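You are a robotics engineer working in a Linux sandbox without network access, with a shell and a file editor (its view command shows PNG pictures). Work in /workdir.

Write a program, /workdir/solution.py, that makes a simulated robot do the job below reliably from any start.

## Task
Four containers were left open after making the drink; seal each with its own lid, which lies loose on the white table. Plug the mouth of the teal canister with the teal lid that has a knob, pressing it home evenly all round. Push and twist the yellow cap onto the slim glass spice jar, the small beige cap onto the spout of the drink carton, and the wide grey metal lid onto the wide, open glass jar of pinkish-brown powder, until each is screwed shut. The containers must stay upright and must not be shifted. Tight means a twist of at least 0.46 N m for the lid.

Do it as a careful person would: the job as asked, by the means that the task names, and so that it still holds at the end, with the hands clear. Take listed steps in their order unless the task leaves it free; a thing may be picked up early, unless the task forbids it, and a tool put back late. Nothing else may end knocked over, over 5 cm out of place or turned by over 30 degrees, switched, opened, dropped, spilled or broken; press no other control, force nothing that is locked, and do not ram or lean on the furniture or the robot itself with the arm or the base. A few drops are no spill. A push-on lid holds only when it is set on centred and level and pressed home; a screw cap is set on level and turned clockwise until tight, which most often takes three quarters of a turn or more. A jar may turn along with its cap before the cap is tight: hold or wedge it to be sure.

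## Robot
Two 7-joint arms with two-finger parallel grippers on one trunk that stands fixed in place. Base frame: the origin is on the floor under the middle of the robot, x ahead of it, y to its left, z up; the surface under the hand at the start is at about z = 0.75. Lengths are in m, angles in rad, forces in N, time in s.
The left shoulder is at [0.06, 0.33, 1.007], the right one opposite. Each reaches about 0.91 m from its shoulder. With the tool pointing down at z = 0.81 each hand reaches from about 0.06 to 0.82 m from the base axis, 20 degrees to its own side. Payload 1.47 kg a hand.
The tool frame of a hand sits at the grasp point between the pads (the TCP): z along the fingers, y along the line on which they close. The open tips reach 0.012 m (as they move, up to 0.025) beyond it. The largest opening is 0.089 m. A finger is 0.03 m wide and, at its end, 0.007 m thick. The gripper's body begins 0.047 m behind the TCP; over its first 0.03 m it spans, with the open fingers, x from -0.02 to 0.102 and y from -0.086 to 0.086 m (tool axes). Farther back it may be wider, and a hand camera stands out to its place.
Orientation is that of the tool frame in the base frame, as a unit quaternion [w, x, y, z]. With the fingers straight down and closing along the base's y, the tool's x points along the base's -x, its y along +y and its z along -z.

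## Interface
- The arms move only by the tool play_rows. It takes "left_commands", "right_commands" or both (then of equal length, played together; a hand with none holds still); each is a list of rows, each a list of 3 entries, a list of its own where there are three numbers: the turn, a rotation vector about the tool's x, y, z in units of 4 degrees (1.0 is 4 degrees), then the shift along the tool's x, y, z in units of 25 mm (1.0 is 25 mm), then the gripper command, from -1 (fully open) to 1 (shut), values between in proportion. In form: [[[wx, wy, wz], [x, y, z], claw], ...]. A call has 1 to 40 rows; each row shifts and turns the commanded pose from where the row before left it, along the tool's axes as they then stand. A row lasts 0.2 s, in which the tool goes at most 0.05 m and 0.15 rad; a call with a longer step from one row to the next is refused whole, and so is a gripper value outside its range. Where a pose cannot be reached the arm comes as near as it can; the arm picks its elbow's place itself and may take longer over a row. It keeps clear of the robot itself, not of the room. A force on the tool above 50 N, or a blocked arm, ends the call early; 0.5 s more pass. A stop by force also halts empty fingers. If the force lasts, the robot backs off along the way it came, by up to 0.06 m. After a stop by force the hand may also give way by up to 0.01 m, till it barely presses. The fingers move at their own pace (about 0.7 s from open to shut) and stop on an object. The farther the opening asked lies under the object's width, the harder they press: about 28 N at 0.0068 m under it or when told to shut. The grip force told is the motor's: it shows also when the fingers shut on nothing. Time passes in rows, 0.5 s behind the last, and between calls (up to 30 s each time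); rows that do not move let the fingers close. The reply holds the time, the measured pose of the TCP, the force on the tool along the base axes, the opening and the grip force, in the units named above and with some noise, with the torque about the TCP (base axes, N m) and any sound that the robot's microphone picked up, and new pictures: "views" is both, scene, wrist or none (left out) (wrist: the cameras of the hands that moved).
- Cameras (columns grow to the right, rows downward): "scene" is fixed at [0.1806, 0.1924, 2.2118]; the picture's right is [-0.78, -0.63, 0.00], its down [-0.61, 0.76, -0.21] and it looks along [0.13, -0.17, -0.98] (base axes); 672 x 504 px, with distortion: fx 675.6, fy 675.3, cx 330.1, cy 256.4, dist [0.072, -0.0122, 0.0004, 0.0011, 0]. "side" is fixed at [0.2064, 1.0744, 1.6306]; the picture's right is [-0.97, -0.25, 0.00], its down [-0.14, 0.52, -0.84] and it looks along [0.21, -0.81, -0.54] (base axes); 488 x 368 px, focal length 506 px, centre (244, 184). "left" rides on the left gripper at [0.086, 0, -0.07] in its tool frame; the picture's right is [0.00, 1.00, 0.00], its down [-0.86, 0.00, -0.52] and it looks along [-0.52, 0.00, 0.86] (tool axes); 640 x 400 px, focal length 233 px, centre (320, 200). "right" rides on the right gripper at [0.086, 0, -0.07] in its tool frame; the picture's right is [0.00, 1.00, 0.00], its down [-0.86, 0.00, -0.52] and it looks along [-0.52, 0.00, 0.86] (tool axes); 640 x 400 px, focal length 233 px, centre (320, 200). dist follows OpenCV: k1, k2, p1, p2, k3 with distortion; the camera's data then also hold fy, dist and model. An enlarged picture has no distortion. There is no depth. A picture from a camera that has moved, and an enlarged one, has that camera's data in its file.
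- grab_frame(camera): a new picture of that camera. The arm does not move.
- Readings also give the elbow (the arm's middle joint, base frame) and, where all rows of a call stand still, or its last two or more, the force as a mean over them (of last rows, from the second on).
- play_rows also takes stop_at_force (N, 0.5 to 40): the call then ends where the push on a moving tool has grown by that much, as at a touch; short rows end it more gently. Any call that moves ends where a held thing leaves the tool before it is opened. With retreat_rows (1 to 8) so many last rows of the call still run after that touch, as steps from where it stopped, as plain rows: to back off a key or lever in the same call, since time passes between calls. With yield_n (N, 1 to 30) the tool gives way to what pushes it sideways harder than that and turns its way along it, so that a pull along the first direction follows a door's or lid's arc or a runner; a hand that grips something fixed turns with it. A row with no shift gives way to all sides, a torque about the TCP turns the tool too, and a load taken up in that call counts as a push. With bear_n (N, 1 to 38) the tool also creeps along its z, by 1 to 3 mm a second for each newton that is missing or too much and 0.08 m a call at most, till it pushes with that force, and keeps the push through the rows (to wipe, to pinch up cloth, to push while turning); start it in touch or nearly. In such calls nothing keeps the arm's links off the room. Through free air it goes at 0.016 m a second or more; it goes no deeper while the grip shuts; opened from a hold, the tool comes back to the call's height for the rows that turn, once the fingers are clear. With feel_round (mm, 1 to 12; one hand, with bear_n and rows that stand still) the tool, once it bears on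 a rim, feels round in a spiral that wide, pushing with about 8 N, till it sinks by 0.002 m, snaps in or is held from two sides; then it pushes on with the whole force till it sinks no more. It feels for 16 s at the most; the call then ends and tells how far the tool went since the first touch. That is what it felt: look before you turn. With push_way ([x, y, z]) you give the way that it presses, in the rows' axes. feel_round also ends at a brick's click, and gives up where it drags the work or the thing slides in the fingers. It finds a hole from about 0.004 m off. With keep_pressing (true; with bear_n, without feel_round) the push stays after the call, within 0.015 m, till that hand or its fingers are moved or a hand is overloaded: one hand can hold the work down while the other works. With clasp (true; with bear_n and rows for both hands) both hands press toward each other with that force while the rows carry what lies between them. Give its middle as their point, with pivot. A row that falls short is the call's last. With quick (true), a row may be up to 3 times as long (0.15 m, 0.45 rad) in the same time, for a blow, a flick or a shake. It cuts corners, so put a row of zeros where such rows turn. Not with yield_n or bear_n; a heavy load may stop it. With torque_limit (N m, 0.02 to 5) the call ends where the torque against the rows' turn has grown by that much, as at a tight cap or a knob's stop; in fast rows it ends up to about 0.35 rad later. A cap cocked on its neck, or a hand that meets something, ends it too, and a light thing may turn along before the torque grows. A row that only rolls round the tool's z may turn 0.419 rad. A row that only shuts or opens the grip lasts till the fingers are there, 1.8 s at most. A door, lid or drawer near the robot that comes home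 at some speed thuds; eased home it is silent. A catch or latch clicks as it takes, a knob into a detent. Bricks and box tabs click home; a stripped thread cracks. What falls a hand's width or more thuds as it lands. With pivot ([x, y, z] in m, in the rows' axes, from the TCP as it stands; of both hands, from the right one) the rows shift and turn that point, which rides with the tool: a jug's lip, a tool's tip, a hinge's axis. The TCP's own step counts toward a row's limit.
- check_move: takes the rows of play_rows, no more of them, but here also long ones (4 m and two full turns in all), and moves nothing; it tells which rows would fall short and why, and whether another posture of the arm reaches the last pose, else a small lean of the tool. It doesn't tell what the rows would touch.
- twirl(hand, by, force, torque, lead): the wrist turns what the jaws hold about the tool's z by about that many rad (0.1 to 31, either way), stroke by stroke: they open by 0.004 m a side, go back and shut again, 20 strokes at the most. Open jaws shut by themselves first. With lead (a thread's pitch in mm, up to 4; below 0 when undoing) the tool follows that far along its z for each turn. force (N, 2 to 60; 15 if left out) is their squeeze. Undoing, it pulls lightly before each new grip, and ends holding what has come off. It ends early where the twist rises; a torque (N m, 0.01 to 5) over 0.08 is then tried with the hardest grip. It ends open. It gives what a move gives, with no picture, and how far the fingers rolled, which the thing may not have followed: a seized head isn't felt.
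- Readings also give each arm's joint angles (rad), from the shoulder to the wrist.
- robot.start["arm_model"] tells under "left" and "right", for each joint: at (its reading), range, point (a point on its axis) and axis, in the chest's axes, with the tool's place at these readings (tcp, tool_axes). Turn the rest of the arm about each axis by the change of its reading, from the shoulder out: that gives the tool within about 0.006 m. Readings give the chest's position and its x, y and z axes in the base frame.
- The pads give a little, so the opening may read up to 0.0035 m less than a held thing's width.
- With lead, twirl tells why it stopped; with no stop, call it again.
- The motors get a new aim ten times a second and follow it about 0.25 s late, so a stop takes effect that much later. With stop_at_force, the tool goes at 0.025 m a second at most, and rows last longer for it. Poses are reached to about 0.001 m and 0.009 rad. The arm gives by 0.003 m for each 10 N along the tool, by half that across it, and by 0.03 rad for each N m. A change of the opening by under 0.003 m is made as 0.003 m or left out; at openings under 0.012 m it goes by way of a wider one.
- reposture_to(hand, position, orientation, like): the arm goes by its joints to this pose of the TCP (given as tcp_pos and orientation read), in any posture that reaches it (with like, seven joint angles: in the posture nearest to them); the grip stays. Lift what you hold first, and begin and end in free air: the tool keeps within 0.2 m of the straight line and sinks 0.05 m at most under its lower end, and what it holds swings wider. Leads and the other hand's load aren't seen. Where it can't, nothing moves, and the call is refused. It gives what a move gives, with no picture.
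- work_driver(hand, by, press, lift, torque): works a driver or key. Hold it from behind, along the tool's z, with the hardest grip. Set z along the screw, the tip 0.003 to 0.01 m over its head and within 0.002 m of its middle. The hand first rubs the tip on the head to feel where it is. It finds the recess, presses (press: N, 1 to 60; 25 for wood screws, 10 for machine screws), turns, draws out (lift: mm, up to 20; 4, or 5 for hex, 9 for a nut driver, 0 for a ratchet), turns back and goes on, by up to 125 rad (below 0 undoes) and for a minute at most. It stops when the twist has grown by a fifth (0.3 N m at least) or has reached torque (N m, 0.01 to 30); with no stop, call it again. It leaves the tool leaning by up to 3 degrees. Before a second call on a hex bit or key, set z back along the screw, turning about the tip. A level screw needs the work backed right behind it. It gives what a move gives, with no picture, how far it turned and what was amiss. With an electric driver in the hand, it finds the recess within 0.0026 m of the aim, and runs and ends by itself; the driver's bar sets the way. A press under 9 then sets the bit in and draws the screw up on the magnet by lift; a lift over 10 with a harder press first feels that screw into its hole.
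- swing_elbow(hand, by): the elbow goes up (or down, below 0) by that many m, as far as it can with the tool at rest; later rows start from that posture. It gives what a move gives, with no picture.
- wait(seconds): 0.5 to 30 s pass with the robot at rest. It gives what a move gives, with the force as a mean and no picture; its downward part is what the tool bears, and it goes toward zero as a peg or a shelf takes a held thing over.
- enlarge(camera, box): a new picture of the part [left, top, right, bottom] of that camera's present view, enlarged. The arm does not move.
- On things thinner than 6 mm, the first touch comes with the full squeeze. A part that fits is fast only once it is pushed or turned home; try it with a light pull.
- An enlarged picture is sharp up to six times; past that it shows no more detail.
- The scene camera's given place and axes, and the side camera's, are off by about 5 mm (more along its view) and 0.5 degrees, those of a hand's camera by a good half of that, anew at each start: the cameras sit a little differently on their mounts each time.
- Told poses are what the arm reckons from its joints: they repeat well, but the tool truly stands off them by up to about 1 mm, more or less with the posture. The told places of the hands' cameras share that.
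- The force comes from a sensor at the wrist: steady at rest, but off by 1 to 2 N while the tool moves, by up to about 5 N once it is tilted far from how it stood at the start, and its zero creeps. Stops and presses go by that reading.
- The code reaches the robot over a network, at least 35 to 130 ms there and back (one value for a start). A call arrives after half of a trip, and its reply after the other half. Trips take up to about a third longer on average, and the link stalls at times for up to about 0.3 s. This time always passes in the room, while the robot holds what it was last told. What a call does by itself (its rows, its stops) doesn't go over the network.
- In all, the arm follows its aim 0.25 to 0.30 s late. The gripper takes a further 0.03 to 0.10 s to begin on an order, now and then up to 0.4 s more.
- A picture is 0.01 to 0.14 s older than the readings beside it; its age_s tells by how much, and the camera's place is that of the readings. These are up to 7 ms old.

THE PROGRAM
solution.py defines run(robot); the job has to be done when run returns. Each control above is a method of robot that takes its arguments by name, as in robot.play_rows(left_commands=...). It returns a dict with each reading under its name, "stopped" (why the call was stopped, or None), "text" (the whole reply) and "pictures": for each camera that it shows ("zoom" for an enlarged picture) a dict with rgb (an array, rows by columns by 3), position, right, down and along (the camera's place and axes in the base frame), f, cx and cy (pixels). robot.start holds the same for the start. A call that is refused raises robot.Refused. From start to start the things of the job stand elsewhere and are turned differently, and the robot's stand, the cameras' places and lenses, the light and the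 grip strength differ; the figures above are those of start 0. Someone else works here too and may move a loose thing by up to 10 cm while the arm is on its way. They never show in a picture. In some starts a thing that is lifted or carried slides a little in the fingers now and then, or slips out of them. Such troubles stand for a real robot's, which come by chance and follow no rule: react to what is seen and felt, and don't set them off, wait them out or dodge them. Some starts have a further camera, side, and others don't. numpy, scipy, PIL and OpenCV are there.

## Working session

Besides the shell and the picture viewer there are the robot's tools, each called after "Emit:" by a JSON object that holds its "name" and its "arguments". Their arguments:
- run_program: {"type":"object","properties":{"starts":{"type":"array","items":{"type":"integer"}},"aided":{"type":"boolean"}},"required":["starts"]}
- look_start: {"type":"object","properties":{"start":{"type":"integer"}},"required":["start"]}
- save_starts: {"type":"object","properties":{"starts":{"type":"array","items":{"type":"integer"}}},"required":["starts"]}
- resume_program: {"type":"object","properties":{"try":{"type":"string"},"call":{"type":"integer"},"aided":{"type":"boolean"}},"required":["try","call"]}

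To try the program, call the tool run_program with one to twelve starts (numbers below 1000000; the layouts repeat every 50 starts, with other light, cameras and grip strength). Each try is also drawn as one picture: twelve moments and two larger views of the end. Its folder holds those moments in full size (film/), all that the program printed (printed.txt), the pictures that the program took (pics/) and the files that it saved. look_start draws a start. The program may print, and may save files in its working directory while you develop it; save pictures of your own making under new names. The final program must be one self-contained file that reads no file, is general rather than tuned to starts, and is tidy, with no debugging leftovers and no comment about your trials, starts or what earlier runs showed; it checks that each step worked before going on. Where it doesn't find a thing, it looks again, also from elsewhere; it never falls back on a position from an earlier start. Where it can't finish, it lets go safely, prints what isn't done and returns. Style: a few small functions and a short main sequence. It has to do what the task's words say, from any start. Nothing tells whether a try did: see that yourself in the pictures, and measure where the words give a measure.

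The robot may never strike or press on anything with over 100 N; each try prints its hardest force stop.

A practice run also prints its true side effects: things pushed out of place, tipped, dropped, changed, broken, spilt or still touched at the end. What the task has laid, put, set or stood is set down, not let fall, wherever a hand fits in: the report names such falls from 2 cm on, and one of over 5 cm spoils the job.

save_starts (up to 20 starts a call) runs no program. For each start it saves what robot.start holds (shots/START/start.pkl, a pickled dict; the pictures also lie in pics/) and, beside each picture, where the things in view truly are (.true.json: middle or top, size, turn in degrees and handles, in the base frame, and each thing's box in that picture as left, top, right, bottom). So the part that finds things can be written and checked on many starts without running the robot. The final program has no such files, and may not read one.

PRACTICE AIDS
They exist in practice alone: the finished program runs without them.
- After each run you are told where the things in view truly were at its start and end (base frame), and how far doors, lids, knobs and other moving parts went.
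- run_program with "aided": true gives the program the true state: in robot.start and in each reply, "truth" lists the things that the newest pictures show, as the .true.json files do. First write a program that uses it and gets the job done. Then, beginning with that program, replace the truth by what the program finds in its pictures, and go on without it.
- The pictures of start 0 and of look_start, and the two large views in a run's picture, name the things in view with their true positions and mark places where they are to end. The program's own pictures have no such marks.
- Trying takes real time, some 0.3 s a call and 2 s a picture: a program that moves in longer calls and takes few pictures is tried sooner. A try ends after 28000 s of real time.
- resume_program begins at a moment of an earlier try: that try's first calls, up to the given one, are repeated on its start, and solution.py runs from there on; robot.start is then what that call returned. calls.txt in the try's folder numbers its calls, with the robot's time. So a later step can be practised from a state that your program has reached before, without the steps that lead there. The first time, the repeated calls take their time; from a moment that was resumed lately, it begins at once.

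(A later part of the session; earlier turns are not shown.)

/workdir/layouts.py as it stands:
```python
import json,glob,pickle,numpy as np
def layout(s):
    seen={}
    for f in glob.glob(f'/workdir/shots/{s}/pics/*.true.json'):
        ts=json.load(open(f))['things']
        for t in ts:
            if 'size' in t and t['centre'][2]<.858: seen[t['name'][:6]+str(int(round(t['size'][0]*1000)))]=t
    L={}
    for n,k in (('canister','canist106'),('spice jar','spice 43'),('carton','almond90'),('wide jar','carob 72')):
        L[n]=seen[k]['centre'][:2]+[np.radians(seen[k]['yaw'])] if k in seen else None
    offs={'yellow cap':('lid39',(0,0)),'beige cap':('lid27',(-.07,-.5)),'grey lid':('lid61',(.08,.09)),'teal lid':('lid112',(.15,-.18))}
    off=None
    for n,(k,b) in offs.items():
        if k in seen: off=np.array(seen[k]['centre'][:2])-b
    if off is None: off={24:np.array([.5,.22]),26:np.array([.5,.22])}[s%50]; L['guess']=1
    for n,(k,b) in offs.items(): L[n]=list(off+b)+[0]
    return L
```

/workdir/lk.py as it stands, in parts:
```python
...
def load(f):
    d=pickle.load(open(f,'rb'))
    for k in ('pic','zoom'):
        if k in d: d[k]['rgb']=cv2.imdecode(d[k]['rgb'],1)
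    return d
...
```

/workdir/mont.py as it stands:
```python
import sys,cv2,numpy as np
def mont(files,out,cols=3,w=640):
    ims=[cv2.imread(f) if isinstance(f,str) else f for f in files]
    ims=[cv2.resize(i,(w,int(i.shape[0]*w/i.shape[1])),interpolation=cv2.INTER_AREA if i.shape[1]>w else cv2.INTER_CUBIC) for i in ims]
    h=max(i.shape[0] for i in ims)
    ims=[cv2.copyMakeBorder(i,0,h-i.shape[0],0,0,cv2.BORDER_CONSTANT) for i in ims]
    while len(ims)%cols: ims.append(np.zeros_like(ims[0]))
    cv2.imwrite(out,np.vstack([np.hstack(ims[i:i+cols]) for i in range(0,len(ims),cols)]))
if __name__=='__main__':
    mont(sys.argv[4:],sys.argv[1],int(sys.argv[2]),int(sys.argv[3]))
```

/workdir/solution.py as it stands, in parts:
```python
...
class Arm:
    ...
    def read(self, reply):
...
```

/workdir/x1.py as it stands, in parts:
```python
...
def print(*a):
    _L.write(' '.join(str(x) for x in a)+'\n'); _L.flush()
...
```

```bash
cd /workdir; cat src/g_steps.py src/h_run.py; cat build_dev.sh; cat dev_gt.py; ls
```

```text
SEARCH = [np.zeros(3)] + [radius * rot(UP * angle)[0] for radius, count in ((.0013, 6), (.0026, 12), (.004, 14))
                          for angle in np.linspace(0, 2 * np.pi, count, endpoint=False)]


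def grip_pose(route, lid):
    return tips_at(lid.at(lid.grip_height), route.yaw, route.lean, lid.grip)


def grasp(arm, thing, pose):
    """Goes down to a pose with open jaws and shuts them on the thing."""
    arm.settle(shifted(pose, UP * .025))
    if arm.feel(pose) > .003:
        arm.barred.append(pose)
        raise Trouble(f"the hand met something on its way down to the {thing.name}")
    arm.jaws(0)
    check_grip(arm, thing)


def check_grip(arm, thing):
    if not arm.holds(thing):
        raise Trouble(f"the {thing.name} is not between the fingers")


def take(route, lid, eyes):
    """Looks at a lid from where the hand is and from close by, and grips it; gives the place of its foot in the hand."""
    arm = route.arm
    eyes.locate(arm, lid)
    arm.move(shifted(grip_pose(route, lid), UP * .04))
    eyes.locate(arm, lid)
    grasp(arm, lid, grip_pose(route, lid))
    return (lid.place - arm.pose[0]) @ arm.pose[1]


def set_on(route, job, foot, eyes):
    """Lowers the held lid level onto its container, and tries all round until it sinks over the rim."""
    arm, lid, container, axes = route.arm, job.lid, job.container, route.poses[0][1]
    depth = container.height - job.seat

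    def held_at(shift):
        return container.at(job.seat) + shift - axes @ foot, axes

    def probe(offset, margin=0.0):
        """How far over its seat the lid comes to rest when it is lowered with an offset."""
        arm.settle(held_at(offset + UP * (depth + .004 + margin)))
        arm.feel(held_at(offset - UP * (.007 + margin)), 4.0, .002)
        check_grip(arm, lid)
        if not arm.stopped:
            container.missed.append(container.place)
            raise Trouble(f"there is no {container.name} under the {lid.name}")
        return arm.pose[0][2] - held_at(0)[0][2]

    for count, side in ((7, 1), (len(SEARCH), -1)):
        arm.move(held_at(UP * (depth + .025)))
        foot, sight = eyes.in_hand(arm, lid, foot)
        if job.screwed:     # off centre it is sure to rest on the rim, which tells how high it sits in the fingers
            foot = foot - sight * (probe(.008 * side * np.cross(axes[:, 1], UP), .006) - depth)
        for offset in SEARCH[:count]:
            if probe(offset) < .002 + depth * .45:
                container.place[:2] = (arm.pose[0] + arm.pose[1] @ foot)[:2]
                lid.place, job.placed = container.at(job.seat), True
                return
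    raise Trouble(f"the {lid.name} does not go onto the {container.name}")


def carry(arms, job, things, eyes):
    """Finds the container's mouth, fetches the lid and sets it on; where that fails the lid is laid back."""
    pick, lid = plan_carry(arms, job, things), job.lid
    put, arm, (over, above) = pick.trunk, pick.arm, pick.poses[2:4]
    arm.enter(put, lid.grip + .018)
    if lid.place[2] == TABLE:       # else it lies on the mouth
        eyes.locate(arm, job.container)
        arm.move(shifted(put.poses[0], UP * .03))       # from here the camera errs on the mouth as it will on the lid
        eyes.locate(arm, job.container)
    job.origin = job.container.at(0)
    arm.move(over, above)
    foot = take(pick, lid, eyes)
    try:
        arm.move(above, over)
        set_on(put, job, foot, eyes)
    except Trouble:
        if arm.holds(lid):
            arm.move(shifted(arm.pose, UP * (over[0][2] - arm.pose[0][2])), above, shifted(grip_pose(pick, lid), UP * .025))
            arm.feel(shifted(grip_pose(pick, lid), UP * -.008))
        raise
    return put


def regrip(arms, job, things, eyes):
    """Takes hold again of a lid that is already on its container."""
    routes = [route for arm in arms for route in
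              lid_routes(arm, job.lid, job.lid.place, LEANS, things, [job.container, job.lid], STROKES)]
    if not routes:
        raise Trouble(f"no arm has room to reach the {job.lid.name}")
    route = max(routes, key=lambda option: option.score)
    route.arm.enter(route, job.lid.grip + .018)
    take(route, job.lid, eyes)
    return route


def twist(route, job, force, most, eyes):
    """Pushes on the gripped lid and turns it stroke by stroke until it is tight, or has been turned by most rad in all.

    Ends with open jaws, and tells whether it is tight.
    """
    arm, lid, torque, goal = route.arm, job.lid, 0.0, TIGHT + .07
    while True:
        arm.tare()
        start, centre, angle = arm.pose, lid.at(lid.height), 0.0
        way = between(arm.aim, arm.strained(start, centre, UP * force), .005)
        while angle < route.stroke - .03 and job.turned < most and torque < goal:
            step = min(max(np.clip((goal + .05 - torque) / 1.8, .09, .27), RUN_DOWN - job.turned), route.stroke - angle)
            way += [arm.strained(turned(start, centre, part), centre, UP * force)
                    for part in np.linspace(angle, angle + step, int(step / .08) + 2)[1:]]
            if not arm.follow(way + way[-1:] * 3):
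                raise Trouble(f"the twist on the {lid.name} was stopped ({arm.stopped})")
            angle, job.turned, torque, way = angle + step, job.turned + step, arm.felt(centre)[1][2], []
        arm.relax()
        arm.jaws(lid.grip + .014)
        if job.turned >= most or torque >= goal:
            return torque >= goal
        arm.move(*[turned(start, centre, part) for part in np.linspace(angle, 0, int(angle / .139) + 2)])
        eyes.locate(arm, lid, .003 * max(0, 1 - job.turned / RUN_DOWN))
        arm.settle(grip_pose(route, lid))
        arm.jaws(0)
        check_grip(arm, lid)


def find_seated(arm, job, eyes):
    """Backs off from a lid that is on its container and checks where the two stand."""
    arm.move(shifted(arm.pose, UP * .05))
    eyes.locate(arm, job.lid)
    job.container.place = job.lid.at(-job.seat)
    if job.container.length:
        eyes.find_yaw(arm, job.container)


def touch(arm, pose):
    """Comes down on something that should be felt at the pose; gives how much higher it is."""
    arm.settle(shifted(pose, UP * .008))
    arm.tare()
    if arm.feel(shifted(pose, UP * -.007), step=.002) < .002:
        raise Trouble("there is nothing under the hand")
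    return arm.pose[0][2] - pose[0][2]


def press(arm, point, peak, angle=0.0, shift=np.zeros(3)):
    """Presses straight down at a point, for a moment with the peak force, and turns about it and shifts meanwhile.

    The arm yields sideways too, so its aim is corrected at a lower force first, until the push is plumb and even.
    Gives the twist that is felt afterwards for each newton of push.
    """
    pose, extra = arm.pose, np.zeros((2, 3))
    heading = np.cross(pose[1][:, 1], UP)
    steady = min(.028 / arm.model.give(arm.joints)[2, 2], 34)

    def play(forces, parts):
        way = []
        for force, part in zip(forces, parts):
            push, roll = extra @ rot(UP * angle * part)
            way.append(shifted(arm.strained(turned(pose, point, angle * part), point, UP * force + push, roll), shift * part))
        arm.follow(between(arm.aim, way[0], .005) + way[1:] + way[-1:] * 3)
        return arm.felt(point)

    for force in (14, steady, steady):
        felt, torque = play([force], [0])
        if arm.stopped:
            raise Trouble(f"the push was stopped ({arm.stopped})")
        extra += [UP * force - felt, -(torque @ heading) * heading]
    if abs(torque @ heading) > .015 * steady or felt[2] < .7 * steady:
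        raise Trouble("the hand does not bear evenly")
    rows = np.arange(24)
    felt, torque = play(np.interp(rows, [0, 3, 14, 19], [steady, peak, peak, steady]), np.interp(rows, [3, 14, 23], [0, .7, 1]))
    share = 0 if arm.stopped else torque[2] / felt[2]
    arm.relax()
    return share


def press_home(route, job, eyes):
    """Presses on the knob of a push-on lid with shut fingers; tells whether the lid is then right down."""
    arm, lid = route.arm, job.lid
    arm.release()
    find_seated(arm, job, eyes)
    arm.jaws(0)
    pose = tips_at(lid.at(lid.height), route.yaw, route.lean, 0, False)
    touch(arm, pose)
    press(arm, lid.at(lid.height), 42)
    return touch(arm, pose) < (.002 if arm.snapped else .001)


def tighten_held(arms, job, things, eyes):
    """One hand holds the container while the other twists the lid."""
    team = plan_teamwork(arms, job, things)
    if not team:
        return False
    (hold, turn), lid, container = team, job.lid, job.container
    hold.arm.enter(hold, container.grip + .025)
    eyes.locate(hold.arm, lid)
    grasp(hold.arm, container, shifted(hold.poses[0], lid.at(-job.seat) - container.place))
    turn.arm.enter(turn, lid.grip + .018)
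    take(turn, lid, eyes)
    return twist(turn, job, 0, job.turned + 6.5, eyes)


def tighten_pressed(arms, job, things, eyes):
    """Pins a jar to the table with a level hand on its lid, and twists."""
    routes, lid, peak = press_routes(arms, job, things), job.lid, 45.5
    if not routes:
        return False
    route, arm = routes[0], routes[0].arm
    arm.enter(route, lid.grip - .023)
    arm.move(route.poses[1])
    planned, bias, tight = lid.place, np.zeros(3), False
    for _ in range(round(1.8 / route.stroke)):
        touch(arm, shifted(route.poses[0], lid.place - planned))
        held = (lid.place - arm.pose[0]) @ arm.pose[1]
        # The jar drifts while it turns on the table, so the push steers it toward where it stood.
        steer = np.clip(job.origin - lid.place - bias, -.004, .004) * [1, 1, 0]
        torque = press(arm, lid.at(lid.height), peak, route.stroke, steer) * peak
        drift = (arm.pose[0] + arm.pose[1] @ held - lid.place) * [1, 1, 0]
        lid.place, bias = lid.place + drift, drift - steer
        arm.move(shifted(arm.pose, UP * .008))
        if tight:       # that was one more twist to make sure
            break
        tight = torque > .75 * TIGHT        # the jar creeps round a little before the twist is read
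    return tight


def tighten_gripped(arms, job, things, eyes):
    """Pins a carton to the table by its gripped cap, and twists."""
    return twist(regrip(arms, job, things, eyes), job, 22, job.turned + 1.1, eyes)


def clear_hands(arms):
    """Lets go and takes the hands away, the higher one first."""
    for arm in sorted(arms, key=lambda each: -each.pose[0][2]):
        for _ in range(3 * bool(arm.route)):
            try:
                arm.release()
                arm.park()
                break
            except Trouble:
                arm.follow(between(arm.pose, shifted(arm.pose, UP * .05)))


def seal(arms, job, things, eyes):
    """One try at one container; tells whether it is shut."""
    route = (regrip if job.placed else carry)(arms, job, things, eyes)
    if not job.screwed:
        return press_home(route, job, eyes)
    twist(route, job, 15, RUN_DOWN - .01, eyes)
    find_seated(route.arm, job, eyes)
    ways = [tighten_held, tighten_gripped if job.container.length else tighten_pressed]
    if (job.container.radius > .035) != (job.tries > 4):    # the table's friction holds a wide jar, or is the last resort
        ways.reverse()
    for way in ways:
        clear_hands(arms)
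        if way(arms, job, things, eyes):
            return True
    return False


def attempt(arms, job, jobs, eyes, look_first):
    """One try at a job, which ends with the hands clear; tells whether trying again could help."""
    try:
        if look_first:
            eyes.survey(arms, [each for each in jobs if each is job or not each.placed])
        for thing in (job.lid, job.container):
            if not thing.seen:
                raise Trouble(f"the {thing.name} is not to be seen")
        things = [thing for each in jobs for thing in (each.lid, each.container) if thing.place is not None]
        job.done = seal(arms, job, things, eyes)
        job.fault = f"the {job.lid.name} is on, but did not prove to be {'tight' if job.screwed else 'home'}"
        again = not (job.done or job.screwed)
    except (Trouble, eyes.robot.Refused) as trouble:
        job.fault, again = str(trouble), True
    clear_hands(arms)
    return again


def run(robot):
    arms, jobs = [Arm(robot, "left"), Arm(robot, "right")], make_jobs()
    eyes, look_first = Eyes(robot, arms), True
    for job in jobs:
        for job.tries in range(1, 7):
            look_first = attempt(arms, job, jobs, eyes, look_first)
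            if not look_first:
                break
    for job in jobs:
        print(f"{job.container.name}: " + ("sealed" if job.done else f"not done: {job.fault}"))
cd /workdir; cat src/[a-h]*.py dev_log.py dev_trace.py dev_eyes.py $2 > solution.py; echo "ONLY=${1:-[]}" >> solution.py; python -c "import ast;ast.parse(open('/workdir/solution.py').read())"
_tp=tighten_pressed
def tighten_pressed(arms,job,things,eyes):
    r=_tp(arms,job,things,eyes)
    if job.container.radius<.035: return r
    clear_hands(arms); team=plan_teamwork(arms,job,things)
    if not team: return r
    (hold,turn),lid,container=team,job.lid,job.container
    hold.arm.enter(hold,container.grip+.025); eyes.locate(hold.arm,lid)
    grasp(hold.arm,container,shifted(hold.poses[0],lid.at(-job.seat)-container.place))
    a=turn.arm; a.enter(turn,lid.grip+.018); take(turn,lid,eyes); a.tare(); st=a.pose; c=lid.at(lid.height); out=[]
    for k in range(1,14):
        a.follow([turned(st,c,k*.018)]*4); tq=a.felt(c)[1][2]; a.robot.grab_frame(camera=a.name)
        out.append(f"{tq:.2f}@{(TRUTH['grey lid']['yaw']-TRUTH['wide jar']['yaw'])%360:.0f}")
        if tq>.75: break
    log('GT',' '.join(out)); a.relax()
    return True
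bad.txt
build_aided.sh
build_dev.sh
bx.sh
cal.pkl
d1.py
dbg.sh
dev_aided.py
dev_dbg.py
dev_eyes.py
dev_f10.py
dev_f11.py
dev_f6.py
dev_f7.py
dev_f8.py
dev_f9.py
dev_gt.py
dev_log.py
dev_run.py
dev_trace.py
dr.py
e1.py
e10.py
e11.py
e12.py
e13.py
e2.py
e3.py
e4.py
e5.py
e6.py
e7.py
e8.py
e9.py
err.pkl
f1.py
f2.py
f3.py
f4.py
f5.py
layouts.py
lg.sh
lgs.sh
lk.py
log.txt
maps.pkl
mont.py
old
p1.py
p2.py
p3.py
p4.py
p5.py
pics
pk.py
q1.py
q2.py
q3.py
q4.py
q5.py
q6.py
q7.py
q8.py
q9.py
runs
shots
sm.py
sm2.py
solution.py
src
start0
sv.py
sv2.py
sv3.py
sv4.py
sv5.py
t1.py
t2.py
t3.py
tab.py
tab2.py
v
v1.py
v10.py
v11.py
v12.py
v13.py
v14.py
v15.py
v16.py
v17.py
v18.py
v19.py
v2.py
v20.py
v21.py
v22.py
v23.py
v3.py
v4.py
v5.py
v6.py
v7.py
v8.py
v9.py
vl.py
x0.py
x1.py
```

```bash
cd /workdir; cat dev_log.py dev_trace.py dev_eyes.py; cat sm.py
```

```text
import json,pickle,traceback
np.set_printoptions(precision=4,suppress=True,linewidth=200)
_L=open('log.txt','w'); SEEN=set(); TRUTH={}; CLOCK=[0,0]
def log(*a):
    _L.write(f'[{CLOCK[1]} {CLOCK[0]:.0f}s] '+' '.join(str(x) for x in a)+'\n'); _L.flush()
def note(o):
    for t in o.get('truth',[]) or []:
        if 'size' not in t: continue
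        n=t['name']
        if n=='lid':
            n={27:'beige cap',39:'yellow cap',61:'grey lid',112:'teal lid'}.get(int(round(t['size'][0]*1000)),'lid?')
            if n=='grey lid' and t['centre'][2]==.859 and t['yaw']==-82: continue
        TRUTH[{'almond drink carton':'carton','carob jar':'wide jar'}.get(n,n)]=t
class Spy:
    def __init__(s,r): s._r=r; s.start=r.start; s.Refused=r.Refused; note(r.start)
    def __getattr__(s,n):
        f=getattr(s._r,n)
        def g(**k):
            CLOCK[1]+=1
            try: o=f(**k)
            except s.Refused as e: log('REFUSED',n,str(e)[:200]); raise
            note(o); CLOCK[0]=o.get('time_s',CLOCK[0])
            x=[l for l in o.get('text','').split('\n') if n not in('enlarge','grab_frame') and not l.startswith(('left_','right_','chest','time_s','head pan','left joints','right joints','truth')) and len(l)<400 and l.strip() and l not in SEEN and 'as much as was asked' not in l]
            SEEN.update(l for l in x if 'so far' in l)
            if x: log('   TEXT:',n,[l[:150] for l in x])
            return o
        return g
def traced(name,show=lambda *a:''):
    f=globals()[name]
    def g(*a,**k):
        r=f(*a,**k); log(name,show(r,*a)); return r
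    globals()[name]=g
def rname(r): return f'{r.arm.name[0]} y{np.degrees(r.yaw):.0f} l{r.lean} s{r.stroke:.1f} {r.score:.1f}'
def tstate(*names): return ' '.join(f"{n[:4]} {np.round(np.array(TRUTH[n]['centre'])*1000).astype(int)} y{TRUTH[n]['yaw']:.0f} t{TRUTH[n]['tilt']}" for n in names if n in TRUTH)+(f" rel {(TRUTH[names[1]]['yaw']-TRUTH[names[0]]['yaw'])%360}" if len(names)==2 and all(n in TRUTH for n in names) else '')
traced('plan_carry',lambda r,*a:rname(r)+' | '+rname(r.trunk)+f' z{r.poses[2][0][2]:.2f}')
traced('plan_teamwork',lambda r,*a:r and rname(r[0])+' | '+rname(r[1]))
traced('press_routes',lambda r,*a:r and rname(r[0]))
def _ts(arm,j):
    if not getattr(arm.robot,'blind',0): arm.robot.grab_frame(camera=arm.name)
    return tstate(j.container.name,j.lid.name)
traced('set_on',lambda r,rt,j,*a:tstate(j.container.name))
traced('twist',lambda r,rt,j,*a:f'{r} turned {j.turned:.1f} tq {getattr(rt.arm,"last",[0])} '+_ts(rt.arm,j))
traced('tighten_pressed',lambda r,arms,j,*a:f'{r} '+''.join(_ts(x,j) for x in arms if x.route))
traced('press_home',lambda r,rt,j,*a:f'{r} snap {rt.arm.snapped} '+_ts(rt.arm,j))
traced('touch',lambda r,*a:f'{r*1000:.1f}'); traced('press',lambda r,a,p,pk,*x:f'{r*pk:.2f}')
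_felt=Arm.felt
def felt(s,p):
    r=_felt(s,p); s.last=(getattr(s,'last',[])+[round(float(r[1][2]),2)])[-5:]; return r
Arm.felt=felt
_feel=Arm.feel
def feel(s,p,force=3.0,step=.004):
    r=_feel(s,p,force,step)
    if force==4: log('   peck',f'{(s.pose[0][2]-p[0][2])*1000-7:.1f}')
    return r
Arm.feel=feel
_enter=Arm.enter
def enter(s,route,width=None):
    _enter(s,route,width); d=np.abs(route.joints-s.joints).max(1).min()
    if d>.12: log('   POSTURE',s.name,f'{d:.2f}',s.joints,route.joints[np.abs(route.joints-s.joints).max(1).argmin()])
Arm.enter=enter
CONT={j.lid.name:j.container.name for j in make_jobs()}
def _err(t): return (t.place[:2]-TRUTH[t.name]['centre'][:2])*1000 if t.name in TRUTH and t.place is not None else None
_bf=best_fit
def best_fit(*a):
    r=_bf(*a); best_fit.last=r; return r
def wrap(name,show):
    f=getattr(Eyes,name)
    def g(s,*a):
        try: r=f(s,*a)
        except Trouble: log('   FAILED',name,best_fit.last); raise
        log('   '+name,show(s,r,*a)); return r
    setattr(Eyes,name,g)
wrap('calibrate',lambda s,r,a:f'{np.round(s.offsets[a][0]*1000,1)} {best_fit.last[1]:.2f}')
wrap('search',lambda s,r,v,t,*a:f"{t.name} {r[1]:.2f} {r[2]} {np.round((r[0][:2]-TRUTH[t.name]['centre'][:2])*1000) if t.name in TRUTH else '?'}")
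wrap('locate',lambda s,r,a,t,*x:f'{t.name} {np.round(_err(t),1)} {best_fit.last[1]:.2f}'+(f' stroke '+tstate(CONT[t.name],t.name) if x else ''))
wrap('fit_yaw',lambda s,r,v,t,*a:f"{(np.degrees(t.yaw)-TRUTH[t.name]['yaw']+90)%180-90:.0f}")
wrap('in_hand',lambda s,r,a,t,*x:f"{np.round(best_fit.last[0]*1000,1)} {best_fit.last[1]:.2f} err {np.round((a.pose[0]+a.pose[1]@r[0]+UP*t.height/2-TRUTH[t.name]['centre'])*1000,1)} tilt {TRUTH[t.name]['tilt']}")
_attempt=attempt
def attempt(arms,job,*a):
    if ONLY and job.lid.name not in ONLY: return a[-1]
    r=_attempt(arms,job,*a); log('JOB' if job.done else 'TROUBLE',job.lid.name,job.done,'' if job.done else job.fault); return r
_run=run
def run(robot):
    try: _run(Spy(robot))
    except Exception: log(traceback.format_exc())
import sys,glob,re
for d in sorted(glob.glob(f'/workdir/runs/{sys.argv[1]}_*')):
    out=d.split('_')[-1]+': '; pk=0; sv=0
    for l in open(d+'/log.txt'):
        l=re.sub(r'^\[\d+ \d+s\] *','',l.strip())
        if l.startswith('peck'): pk+=1
        elif l.startswith('search') and ' False ' in l: out+='?'+l[7:].replace(' False','')+' '
        elif l.startswith('set_on'): out+=f'pk{pk} '; pk=0
        elif l.startswith('twist '):
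            m=re.match(r"twist (\w+) turned (\S+) tq \[(.*?)\]",l); r=re.search(r'rel (\d+)',l); out+=f"tw{m[1][0]}{m[2]}:{m[3].split(', ')[-1]}@{r[1] if r else '?'} "
        elif l.startswith('press '): out+='p'+l.split()[1]+' '
        elif l.startswith('tighten_pressed'): r=re.search(r'rel (\d+)',l); out+=f"@{r[1] if r else '?'} "
        elif l.startswith('JOB'): out+='OK | '
        elif l.startswith(('TROUBLE','REFUSED','Trace','FAILED')) or ('TEXT' in l and 'snap' not in l): out+=(f'pk{pk}' if pk else '')+'\n     '+l[:130]+'\n     '; pk=0
    print(re.sub(r'\n\s*\n','\n',out))
```

```bash
cd /workdir; python sm.py 049 | cut -c1-420; grep -h POSTURE runs/04[89]_*/log.txt | cut -c1-200 | head -40
```

```text
start0: pk2 p0.00 OK | pk34 twF4.5:0.0@212 twT5.0:0.59@187 OK | pk5 twF4.5:0.1@283 twT5.0:0.53@260 OK | pk3 twF4.3:0.03@35 p0.24 p0.08 p0.33 p0.26 p0.29 p0.44 @14 OK | 
start10: pk1 
     TEXT: play_rows ['heard: pop']
     p0.01 OK | pk2 twF4.5:0.02@120 twT6.0:0.65@33 OK | pk2 twF4.5:0.14@228 twT5.2:0.62@205 OK | pk8 twF4.5:0.04@182 p0.13 p0.23 p0.43 p0.41 @165 OK | 
start15: pk6 p-0.03 OK | pk2 twF4.5:0.11@199 p-0.12 p-0.13 p-0.14 p-0.23 p-0.14 p-0.30 p-0.05 p-0.17 p0.04 p-0.12 p-0.11 p-0.21 @191 
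     TROUBLE yellow cap False the yellow cap is on, but did not prove to be tight
     pk6 twF4.5:0.05@123 twT4.9:0.54@105 OK | pk2 twF4.5:0.14@116 p0.27 p0.24 p0.37 p0.26 @105 OK | 
start21: pk1 p0.01 OK | pk2 twF4.5:0.01@295 twT4.9:0.65@278 OK | pk6 twF4.5:0.08@76 twT5.3:0.59@57 OK | pk2 twF4.5:0.14@294 p0.49 p0.41 @282 OK | 
start29: ?canister 0.03 [408. -65.] ?spice jar 0.12 [ 1. -1.] pk1 p0.02 OK | pk2 twF4.5:0.07@280 p0.29 p0.21 p0.33 p0.24 p0.29 p0.17 @273 
     TROUBLE yellow cap False the yellow cap is on, but did not prove to be tight
     pk2 twF4.5:0.15@303 twT4.9:0.58@285 OK | pk6 twF4.5:0.04@31 p0.19 
     TEXT: play_rows ['stops so far: 1, the hardest at 51 N', 'stopped in row 7 (left hand): the force on the tool passed its limit at 
     p0.00 p0.07 
     TEXT: play_rows ['stops so far: 2, the hardest at 53 N', 'stopped in row 6 (left hand): the force on the tool passed its limit at 
     p0.00 
     TEXT: play_rows ['stops so far: 3, the hardest at 53 N', 'stopped in row 6 (left hand): the force on the tool passed its limit at 
     p0.00 
     TEXT: play_rows ['stops so far: 4, the hardest at 53 N', 'stopped in row 19 (left hand): the force on the tool passed its limit at
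     p0.00 p0.10 
     TEXT: play_rows ['stops so far: 5, the hardest at 53 N', 'stopped in row 8 (left hand): the force on the tool passed its limit at 
     p0.00 
     TEXT: play_rows ['stops so far: 6, the hardest at 53 N', 'stopped in row 7 (left hand): the force on the tool passed its limit at 
     p0.00 p-0.02 
     TEXT: play_rows ['stops so far: 7, the hardest at 53 N', 'stopped in row 11 (left hand): the force on the tool passed its limit at
     p0.00 p-0.08 @13 
     TROUBLE grey lid False the grey lid is on, but did not prove to be tight
     
start34: pk1 
     TEXT: play_rows ['heard: pop']
     p0.00 OK | pk2 twF4.5:0.02@304 twT4.7:0.54@291 OK | pk6 twF4.5:0.17@112 twT4.9:0.57@97 OK | pk2 twF4.5:0.09@174 p0.27 p0.13 p0.36 p0.40 @161 OK | 
start5: pk1 
     TEXT: play_rows ['heard: pop']
     p0.00 OK | pk2 twF4.5:0.09@39 twT4.8:0.55@26 OK | pk2 twF4.5:0.11@186 twT4.9:0.55@166 OK | pk2 twF4.5:0.07@200 p0.32 p0.32 p0.41 p0.35 @186 OK | 
start7: pk1 
     TEXT: play_rows ['heard: pop']
     p-0.02 OK | pk5 twF4.5:0.03@302 twT4.9:0.66@285 OK | pk5 twF4.5:0.15@228 twT5.0:0.68@209 OK | pk2 twF4.5:0.05@339 p0.25 p0.34 p0.20 p0.31 p0.33 p0.34 @328 OK | 
[17 32s]    POSTURE left 0.19 [ 0.845  0.326  0.192  1.342 -0.058  1.475 -0.016] [ 0.993   0.4046  0.0051  1.4444 -0.002   1.2926 -0.0487]
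[418 687s]    POSTURE left 0.86 [-0.876  1.618  1.573  1.569  0.019 -0.344 -1.632] [-0.3239  1.9031  1.9639  0.7068 -0.7772  0.0304 -1.303 ]
[265 396s]    POSTURE left 0.14 [ 0.297  0.353 -0.07   1.475  0.024  1.312  1.796] [ 0.4129  0.3612 -0.2129  1.4723  0.0773  1.3165  1.7649]
[136 211s]    POSTURE right 0.14 [ 0.295  0.51   0.171  1.255 -0.084  1.388 -0.415] [ 0.3992  0.5628  0.0349  1.2963 -0.0194  1.2829 -0.4387]
```

```bash
cd /workdir; tail -50 runs/049_start29/log.txt | cut -c1-220; ls runs/049_start29; cat runs/049_start29/calls.txt | tail -5 | cut -c1-200
```

```text
[332 556s]    peck 12.5
[336 561s]    peck 10.8
[340 566s]    peck 5.1
[340 566s] set_on wide [932 316 802] y1 t1
[346 576s]    locate grey lid [1.1 0.5] 0.43 stroke wide [931 318 801] y-2 t0 grey [931 318 852] y-126 t0 rel 236.0
[356 590s]    locate grey lid [0.5 0.9] 0.49 stroke wide [931 318 801] y-4 t0 grey [931 318 851] y-160 t0 rel 204.0
[365 603s]    locate grey lid [0.8 0.5] 0.45 stroke wide [930 319 801] y-8 t0 grey [930 319 851] y166 t0 rel 174.0
[375 617s]    locate grey lid [ 0.6 -0.1] 0.48 stroke wide [931 319 801] y-10 t0 grey [931 319 851] y131 t0 rel 141.0
[385 632s]    locate grey lid [0.9 1. ] 0.47 stroke wide [931 319 801] y-13 t0 grey [931 319 850] y97 t0 rel 110.0
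[395 646s]    locate grey lid [0.8 0.9] 0.50 stroke wide [931 319 801] y-15 t0 grey [931 319 850] y63 t0 rel 78.0
[404 660s]    locate grey lid [0.7 0.2] 0.50 stroke wide [932 320 801] y-17 t0 grey [932 320 850] y29 t0 rel 46.0
[410 669s] twist False turned 4.5 tq [-0.07, -0.03, -0.01, -0.09, 0.04] wide [932 320 801] y-17 t0 grey [932 320 849] y14 t0 rel 31.0
[412 670s]    locate grey lid [2.2 0. ] 0.51
[415 679s] press_routes l y-20 l0 s0.1 0.1
[418 687s]    POSTURE left 0.86 [-0.876  1.618  1.573  1.569  0.019 -0.344 -1.632] [-0.3239  1.9031  1.9639  0.7068 -0.7772  0.0304 -1.303 ]
[424 696s] touch -1.4
[429 710s] press 0.19
[435 718s] touch -1.5
[439 726s]    TEXT: play_rows ['stops so far: 1, the hardest at 51 N', 'stopped in row 7 (left hand): the force on the tool passed its limit at 51 N (the readings are from after the stop); the commanded pose is now the m
[440 726s] press 0.00
[446 733s] touch -1.5
[451 747s] press 0.07
[457 754s] touch -1.4
[461 761s]    TEXT: play_rows ['stops so far: 2, the hardest at 53 N', 'stopped in row 6 (left hand): the force on the tool passed its limit at 53 N (the readings are from after the stop); the commanded pose is now the m
[462 762s] press 0.00
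[468 769s] touch -0.2
[472 776s]    TEXT: play_rows ['stops so far: 3, the hardest at 53 N', 'stopped in row 6 (left hand): the force on the tool passed its limit at 51 N (the readings are from after the stop); the commanded pose is now the m
[473 777s] press 0.00
[479 784s] touch -0.3
[483 794s]    TEXT: play_rows ['stops so far: 4, the hardest at 53 N', 'stopped in row 19 (left hand): the force on the tool passed its limit at 50 N (the readings are from after the stop); the commanded pose is now the 
[484 794s] press 0.00
[490 803s] touch -1.4
[495 816s] press 0.10
[501 824s] touch -1.6
[505 831s]    TEXT: play_rows ['stops so far: 5, the hardest at 53 N', 'stopped in row 8 (left hand): the force on the tool passed its limit at 51 N (the readings are from after the stop); the commanded pose is now the m
[506 832s] press 0.00
[512 839s] touch -1.5
[516 846s]    TEXT: play_rows ['stops so far: 6, the hardest at 53 N', 'stopped in row 7 (left hand): the force on the tool passed its limit at 50 N (the readings are from after the stop); the commanded pose is now the m
[517 847s] press 0.00
[523 855s] touch -1.7
[528 868s] press -0.02
[534 876s] touch -1.6
[538 884s]    TEXT: play_rows ['stops so far: 7, the hardest at 53 N', 'stopped in row 11 (left hand): the force on the tool passed its limit at 51 N (the readings are from after the stop); the commanded pose is now the 
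[539 885s] press 0.00
[545 892s] touch -1.6
[550 905s] press -0.08
[551 906s] tighten_pressed False wide [934 316 801] y-50 t0 grey [934 316 849] y-37 t0 rel 13.0
[554 915s] plan_teamwork None
[554 915s] plan_teamwork None
[554 915s] TROUBLE grey lid False the grey lid is on, but did not prove to be tight
calls.txt
film
film.png
log.txt
pics
printed.txt
solution.py
550 905.4 s play_rows
551 906.4 s play_rows
552 907.2 s play_rows
553 911.6 s play_rows
554 915.4 s reposture_to
```

```bash
cd /workdir; tail -32 runs/048_start15/log.txt | cut -c1-260; cat runs/048_start15/printed.txt | tail -8 | cut -c1-300; cat dbg.sh dev_dbg.py d1.py
```

```text
[1876 2329s]    TEXT: play_rows ['the right forearm leant on something, up to 14 N']
[1877 2333s] TROUBLE grey lid False the right hand did not get where it was sent (stopped in row 4 (right hand): the arm was blocked (forearm on something outside); the commanded pose is now the measured one)
[1889 2350s]    search yellow cap 0.50 True [1. 1.]
[1889 2350s]    search spice jar 0.20 True [-3. -3.]
[1889 2350s]    search yellow cap 0.00 False [-416. -662.]
[1889 2350s]    search grey lid 0.16 False [-161.  -29.]
[1889 2350s]    search wide jar 0.10 False [ 4. 10.]
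[1889 2350s]    search grey lid 0.38 True [1. 1.]
[1893 2360s]    locate grey lid [ 0.4 -0.8] 0.52
[1895 2361s]    locate grey lid [ 0.6 -0.1] 0.54
[1903 2373s] twist False turned 4.6 tq [0.05, 0.05, 0.02, 0.04, 0.19] wide [729 153 801] y167 t0 grey [729 153 849] y-97 t0 rel 96.0
[1905 2374s]    locate grey lid [-0.4 -0. ] 0.53
[1908 2379s] press_routes l y-75 l0 s0.3 1.0
[1916 2393s] touch -1.1
[1921 2406s] press 0.27
[1927 2413s] touch -1.0
[1932 2426s] press 0.16
[1937 2432s] touch -1.0
[1942 2445s] press 0.05
[1946 2450s] touch -0.9
[1951 2463s] press -0.08
[1956 2470s] touch -0.8
[1961 2482s] press 0.25
[1967 2489s] touch -0.8
[1972 2502s] press 0.28
[1973 2503s] tighten_pressed False wide [729 154 801] y73 t0 grey [729 154 849] y169 t0 rel 96.0
[1976 2510s] plan_teamwork l y-90 l1.4 s0.0 -0.3 | r y70 l0.95 s0.4 0.8
[1980 2519s]    locate grey lid [ 0.9 -0.2] 0.59
[1989 2531s]    locate grey lid [-0.2  0.1] 0.51
[1991 2534s]    locate grey lid [1.  2.4] 0.51
[2000 2547s] twist True turned 4.9 tq [0.09, 0.13, 0.34, 0.55, 0.88] wide [730 154 802] y74 t0 grey [731 154 849] y159 t0 rel 85.0
[2007 2561s] JOB grey lid True 
canister: sealed
spice jar: not done: the yellow cap does not go onto the spice jar
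carton: sealed
wide jar: sealed
cd /workdir; cat src/[a-h]*.py dev_log.py dev_trace.py dev_eyes.py dev_dbg.py $1 > solution.py; echo "ONLY=[]" >> solution.py; python -c "import ast;ast.parse(open('/workdir/solution.py').read())"
def mk(robot):
    robot=Spy(robot); return robot,[Arm(robot,'left'),Arm(robot,'right')]
def rel(a,n):
    a.robot.grab_frame(camera=a.name); t=TRUTH[n]; return f"{np.round((np.array(t['centre'])-a.pose[0])@a.pose[1]*1000,1)} z{t['centre'][2]} t{t['tilt']} w{a.width} F{a.load[0]}"
def run(robot):
    robot,(a,b)=mk(robot)
    p=b.pose
    b.tare()
    for dz in (.016,.018,.02,.022,.024,.026,.028):
        b.follow(between(b.aim,shifted(p,UP*-dz),.004)+[shifted(p,UP*-dz)]*3); f,t=b.felt(b.pose[0]); print(dz,b.pose[0],(f@b.pose[1]).round(1),(t@b.pose[1]).round(2))
        if np.linalg.norm(f)>8: break
    b.settle(p)
    for f in (3,4,5):
        print(f,b.feel(shifted(p,UP*-.024),f),b.stopped is None); b.settle(p)
```

```bash
cd /workdir; tail -56 runs/048_start15/log.txt | head -26 | cut -c1-260; grep -h "GT" runs/049_*/log.txt | cut -c1-200
```

```text
[1751 2107s]    in_hand [-0.4 -0.8 -1.7] 0.56 err [ 0.3  0.4 -1. ] tilt 0
[1756 2114s]    peck 15.9
[1760 2118s]    peck 3.0
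[1760 2118s] set_on wide [729 155 802] y-92 t0
[1791 2173s] twist False turned 4.6 tq [-0.02, -0.01, -0.02, 0.04] wide [732 156 801] y-136 t0 grey [732 156 850] y-3 t0 rel 133.0
[1793 2174s]    locate grey lid [-0.   0.3] 0.54
[1796 2180s] press_routes l y-75 l0 s0.3 1.0
[1805 2193s] touch -0.5
[1810 2206s] press -0.19
[1816 2213s] touch -0.7
[1821 2226s] press -0.28
[1827 2233s] touch -0.7
[1832 2246s] press 0.23
[1838 2253s] touch -0.9
[1843 2266s] press 0.25
[1849 2273s] touch -0.9
[1854 2286s] press 0.07
[1860 2293s] touch -0.9
[1865 2306s] press 0.26
[1866 2306s] tighten_pressed False wide [728 154 801] y166 t0 grey [728 154 849] y-98 t0 rel 96.0
[1869 2315s] plan_teamwork r y80 l1.25 s0.0 -0.4 | l y290 l0.6 s0.6 1.0
[1873 2324s]    locate grey lid [ 0.5 -0.6] 0.53
[1874 2326s]    TEXT: play_rows ['the right forearm leant on something, up to 39 N', 'hardest press of base, trunk or arm so far: 33 N', 'stops so far: 1', 'stopped in row 4 (right hand): the arm was blocked (forearm on something outside); the commanded pose i
[1875 2326s]    TEXT: play_rows ['the right forearm leant on something, up to 15 N']
[1876 2329s]    TEXT: play_rows ['the right forearm leant on something, up to 14 N']
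[1877 2333s] TROUBLE grey lid False the right hand did not get where it was sent (stopped in row 4 (right hand): the arm was blocked (forearm on something outside); the commanded pose is now the measured one)
[564 800s] GT -0.03@15 0.51@14 0.48@15 0.61@14 0.63@14 0.71@13 0.74@12 0.76@11
[532 831s] GT 0.12@105 0.51@105 0.63@104 0.68@104 0.72@103 0.75@102 0.80@101
[406 595s] GT 0.37@282 0.46@282 0.61@282 0.64@281 0.65@280 0.68@280 0.70@279 0.75@278 0.74@277 0.77@277
[416 621s] GT 0.29@161 0.46@161 0.61@160 0.66@159 0.69@159 0.68@158 0.71@158 0.65@157 0.74@157 0.75@156
[406 628s] GT 0.30@186 0.50@186 0.65@186 0.69@185 0.73@184 0.73@183 0.78@182
[445 633s] GT 0.32@328 0.57@327 0.55@327 0.63@326 0.65@324 0.62@324 0.71@323 0.74@322 0.78@322
```

```bash
cd /workdir; cat > k1.py <<'E'
import pickle,json,glob,numpy as np
exec(open('solution.py').read().split('import json,pickle')[0])
st=pickle.load(open('shots/15/start.pkl','rb'))
T={}
for f in glob.glob('shots/15/**/*.true.json',recursive=True):
    j=json.load(open(f)); j=j if isinstance(j,list) else j.get('things',j)
    for t in j:
        if 'size' in t: T[t['name']+str(t['size'][0])]=t
for k,t in T.items(): print(t['name'],t['centre'],t['size'])
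E
python k1.py; cat p5.py | head -40
```

```text
canister [0.376, -0.03, 0.817] [0.106, 0.106, 0.135]
spice jar [0.847, 0.168, 0.8] [0.043, 0.043, 0.1]
almond drink carton [0.447, -0.372, 0.851] [0.09, 0.061, 0.203]
carob jar [0.728, 0.155, 0.801] [0.072, 0.072, 0.103]
lid [0.584, 0.22, 0.759] [0.039, 0.039, 0.018]
import time,sys
exec(''.join(open(f'src/{n}.py').read() for n in ('a_base','b_model','c_things','d_plan')))
from layouts import *
class A:
    def __init__(s,st,n): s.name=n; s.model=Model(st,n); s.barred=[]
CL=[('dish',.27,-.175,.045,.03),('mug',.35,-.31,.05,.1),('handle',.35,-.37,.02,.09),('syrup',.47,-.12,.04,.18),('almond',.44,.19,.04,.115),('green',.36,.33,.045,.11),('bowl',.46,-.44,.08,.07),('bdish',.24,-.57,.045,.03)]
for s in map(int,sys.argv[1:]):
    st=pickle.load(open(f'shots/{s}/start.pkl','rb')); L=layout(s); arms=[A(st,'left'),A(st,'right')]
    jobs=make_jobs(); things=[t for j in jobs for t in (j.lid,j.container)]
    for t in things: t.place=np.r_[L[t.name][:2],TABLE]; t.yaw=L[t.name][2]
    y=np.r_[L['yellow cap'][:2],TABLE]
    cl=[Thing(n,r,h,0,0,0,y+[a,b,0]) for n,a,b,r,h in CL]+[Thing('scale',.085,.022,0,0,.11,y+[.15,.275,0])]
    out=f'{s:2d} '; t0=time.time()
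    def f(r,w):
        c,rad=r.arm.model.bulk(r.joints,w); g=[((t.distance(c)-rad).min(),t.name) for t in cl]; g=min(g)
        return f'{r.arm.name[0]}{r.lean:.2f}/{r.score:.1f}'+(f' !{g[1]}{g[0]*1000:.0f}' if g[0]<.02 else '')
    for j in jobs:
        try: a=plan_carry(arms,j,things); out+=f'| {f(a,j.lid.grip+.018)} s{a.trunk.stroke:.1f} z{a.poses[2][0][2]:.2f} '
        except Trouble: out+='| NOCARRY '
        j.lid.place=j.container.at(j.seat)
        if j.screwed and 0:
            tw=plan_teamwork(arms,j,things)
            if tw: out+=f'H{f(tw[0],min(OPEN,j.container.grip+.025))} {f(tw[1],j.lid.grip+.018)} '
            elif not j.container.length: r=press_routes(arms,j,things); out+=f'P{f(r[0],j.lid.grip-.023)} s{r[0].stroke} ' if r else 'NOPRESS'
            else: out+='SOLO '
    print(out,round(time.time()-t0),flush=True)
```

```bash
cd /workdir; python mont.py v/m1.png 2 640 shots/15/pics/*scene.png shots/29/pics/*scene.png; ls runs/048_start15/pics | tail -12
```

```text
901_zoom.json
901_zoom.png
903_zoom.json
903_zoom.png
911_zoom.json
911_zoom.png
912_zoom.json
912_zoom.png
948_zoom.json
948_zoom.png
949_zoom.json
949_zoom.png
```

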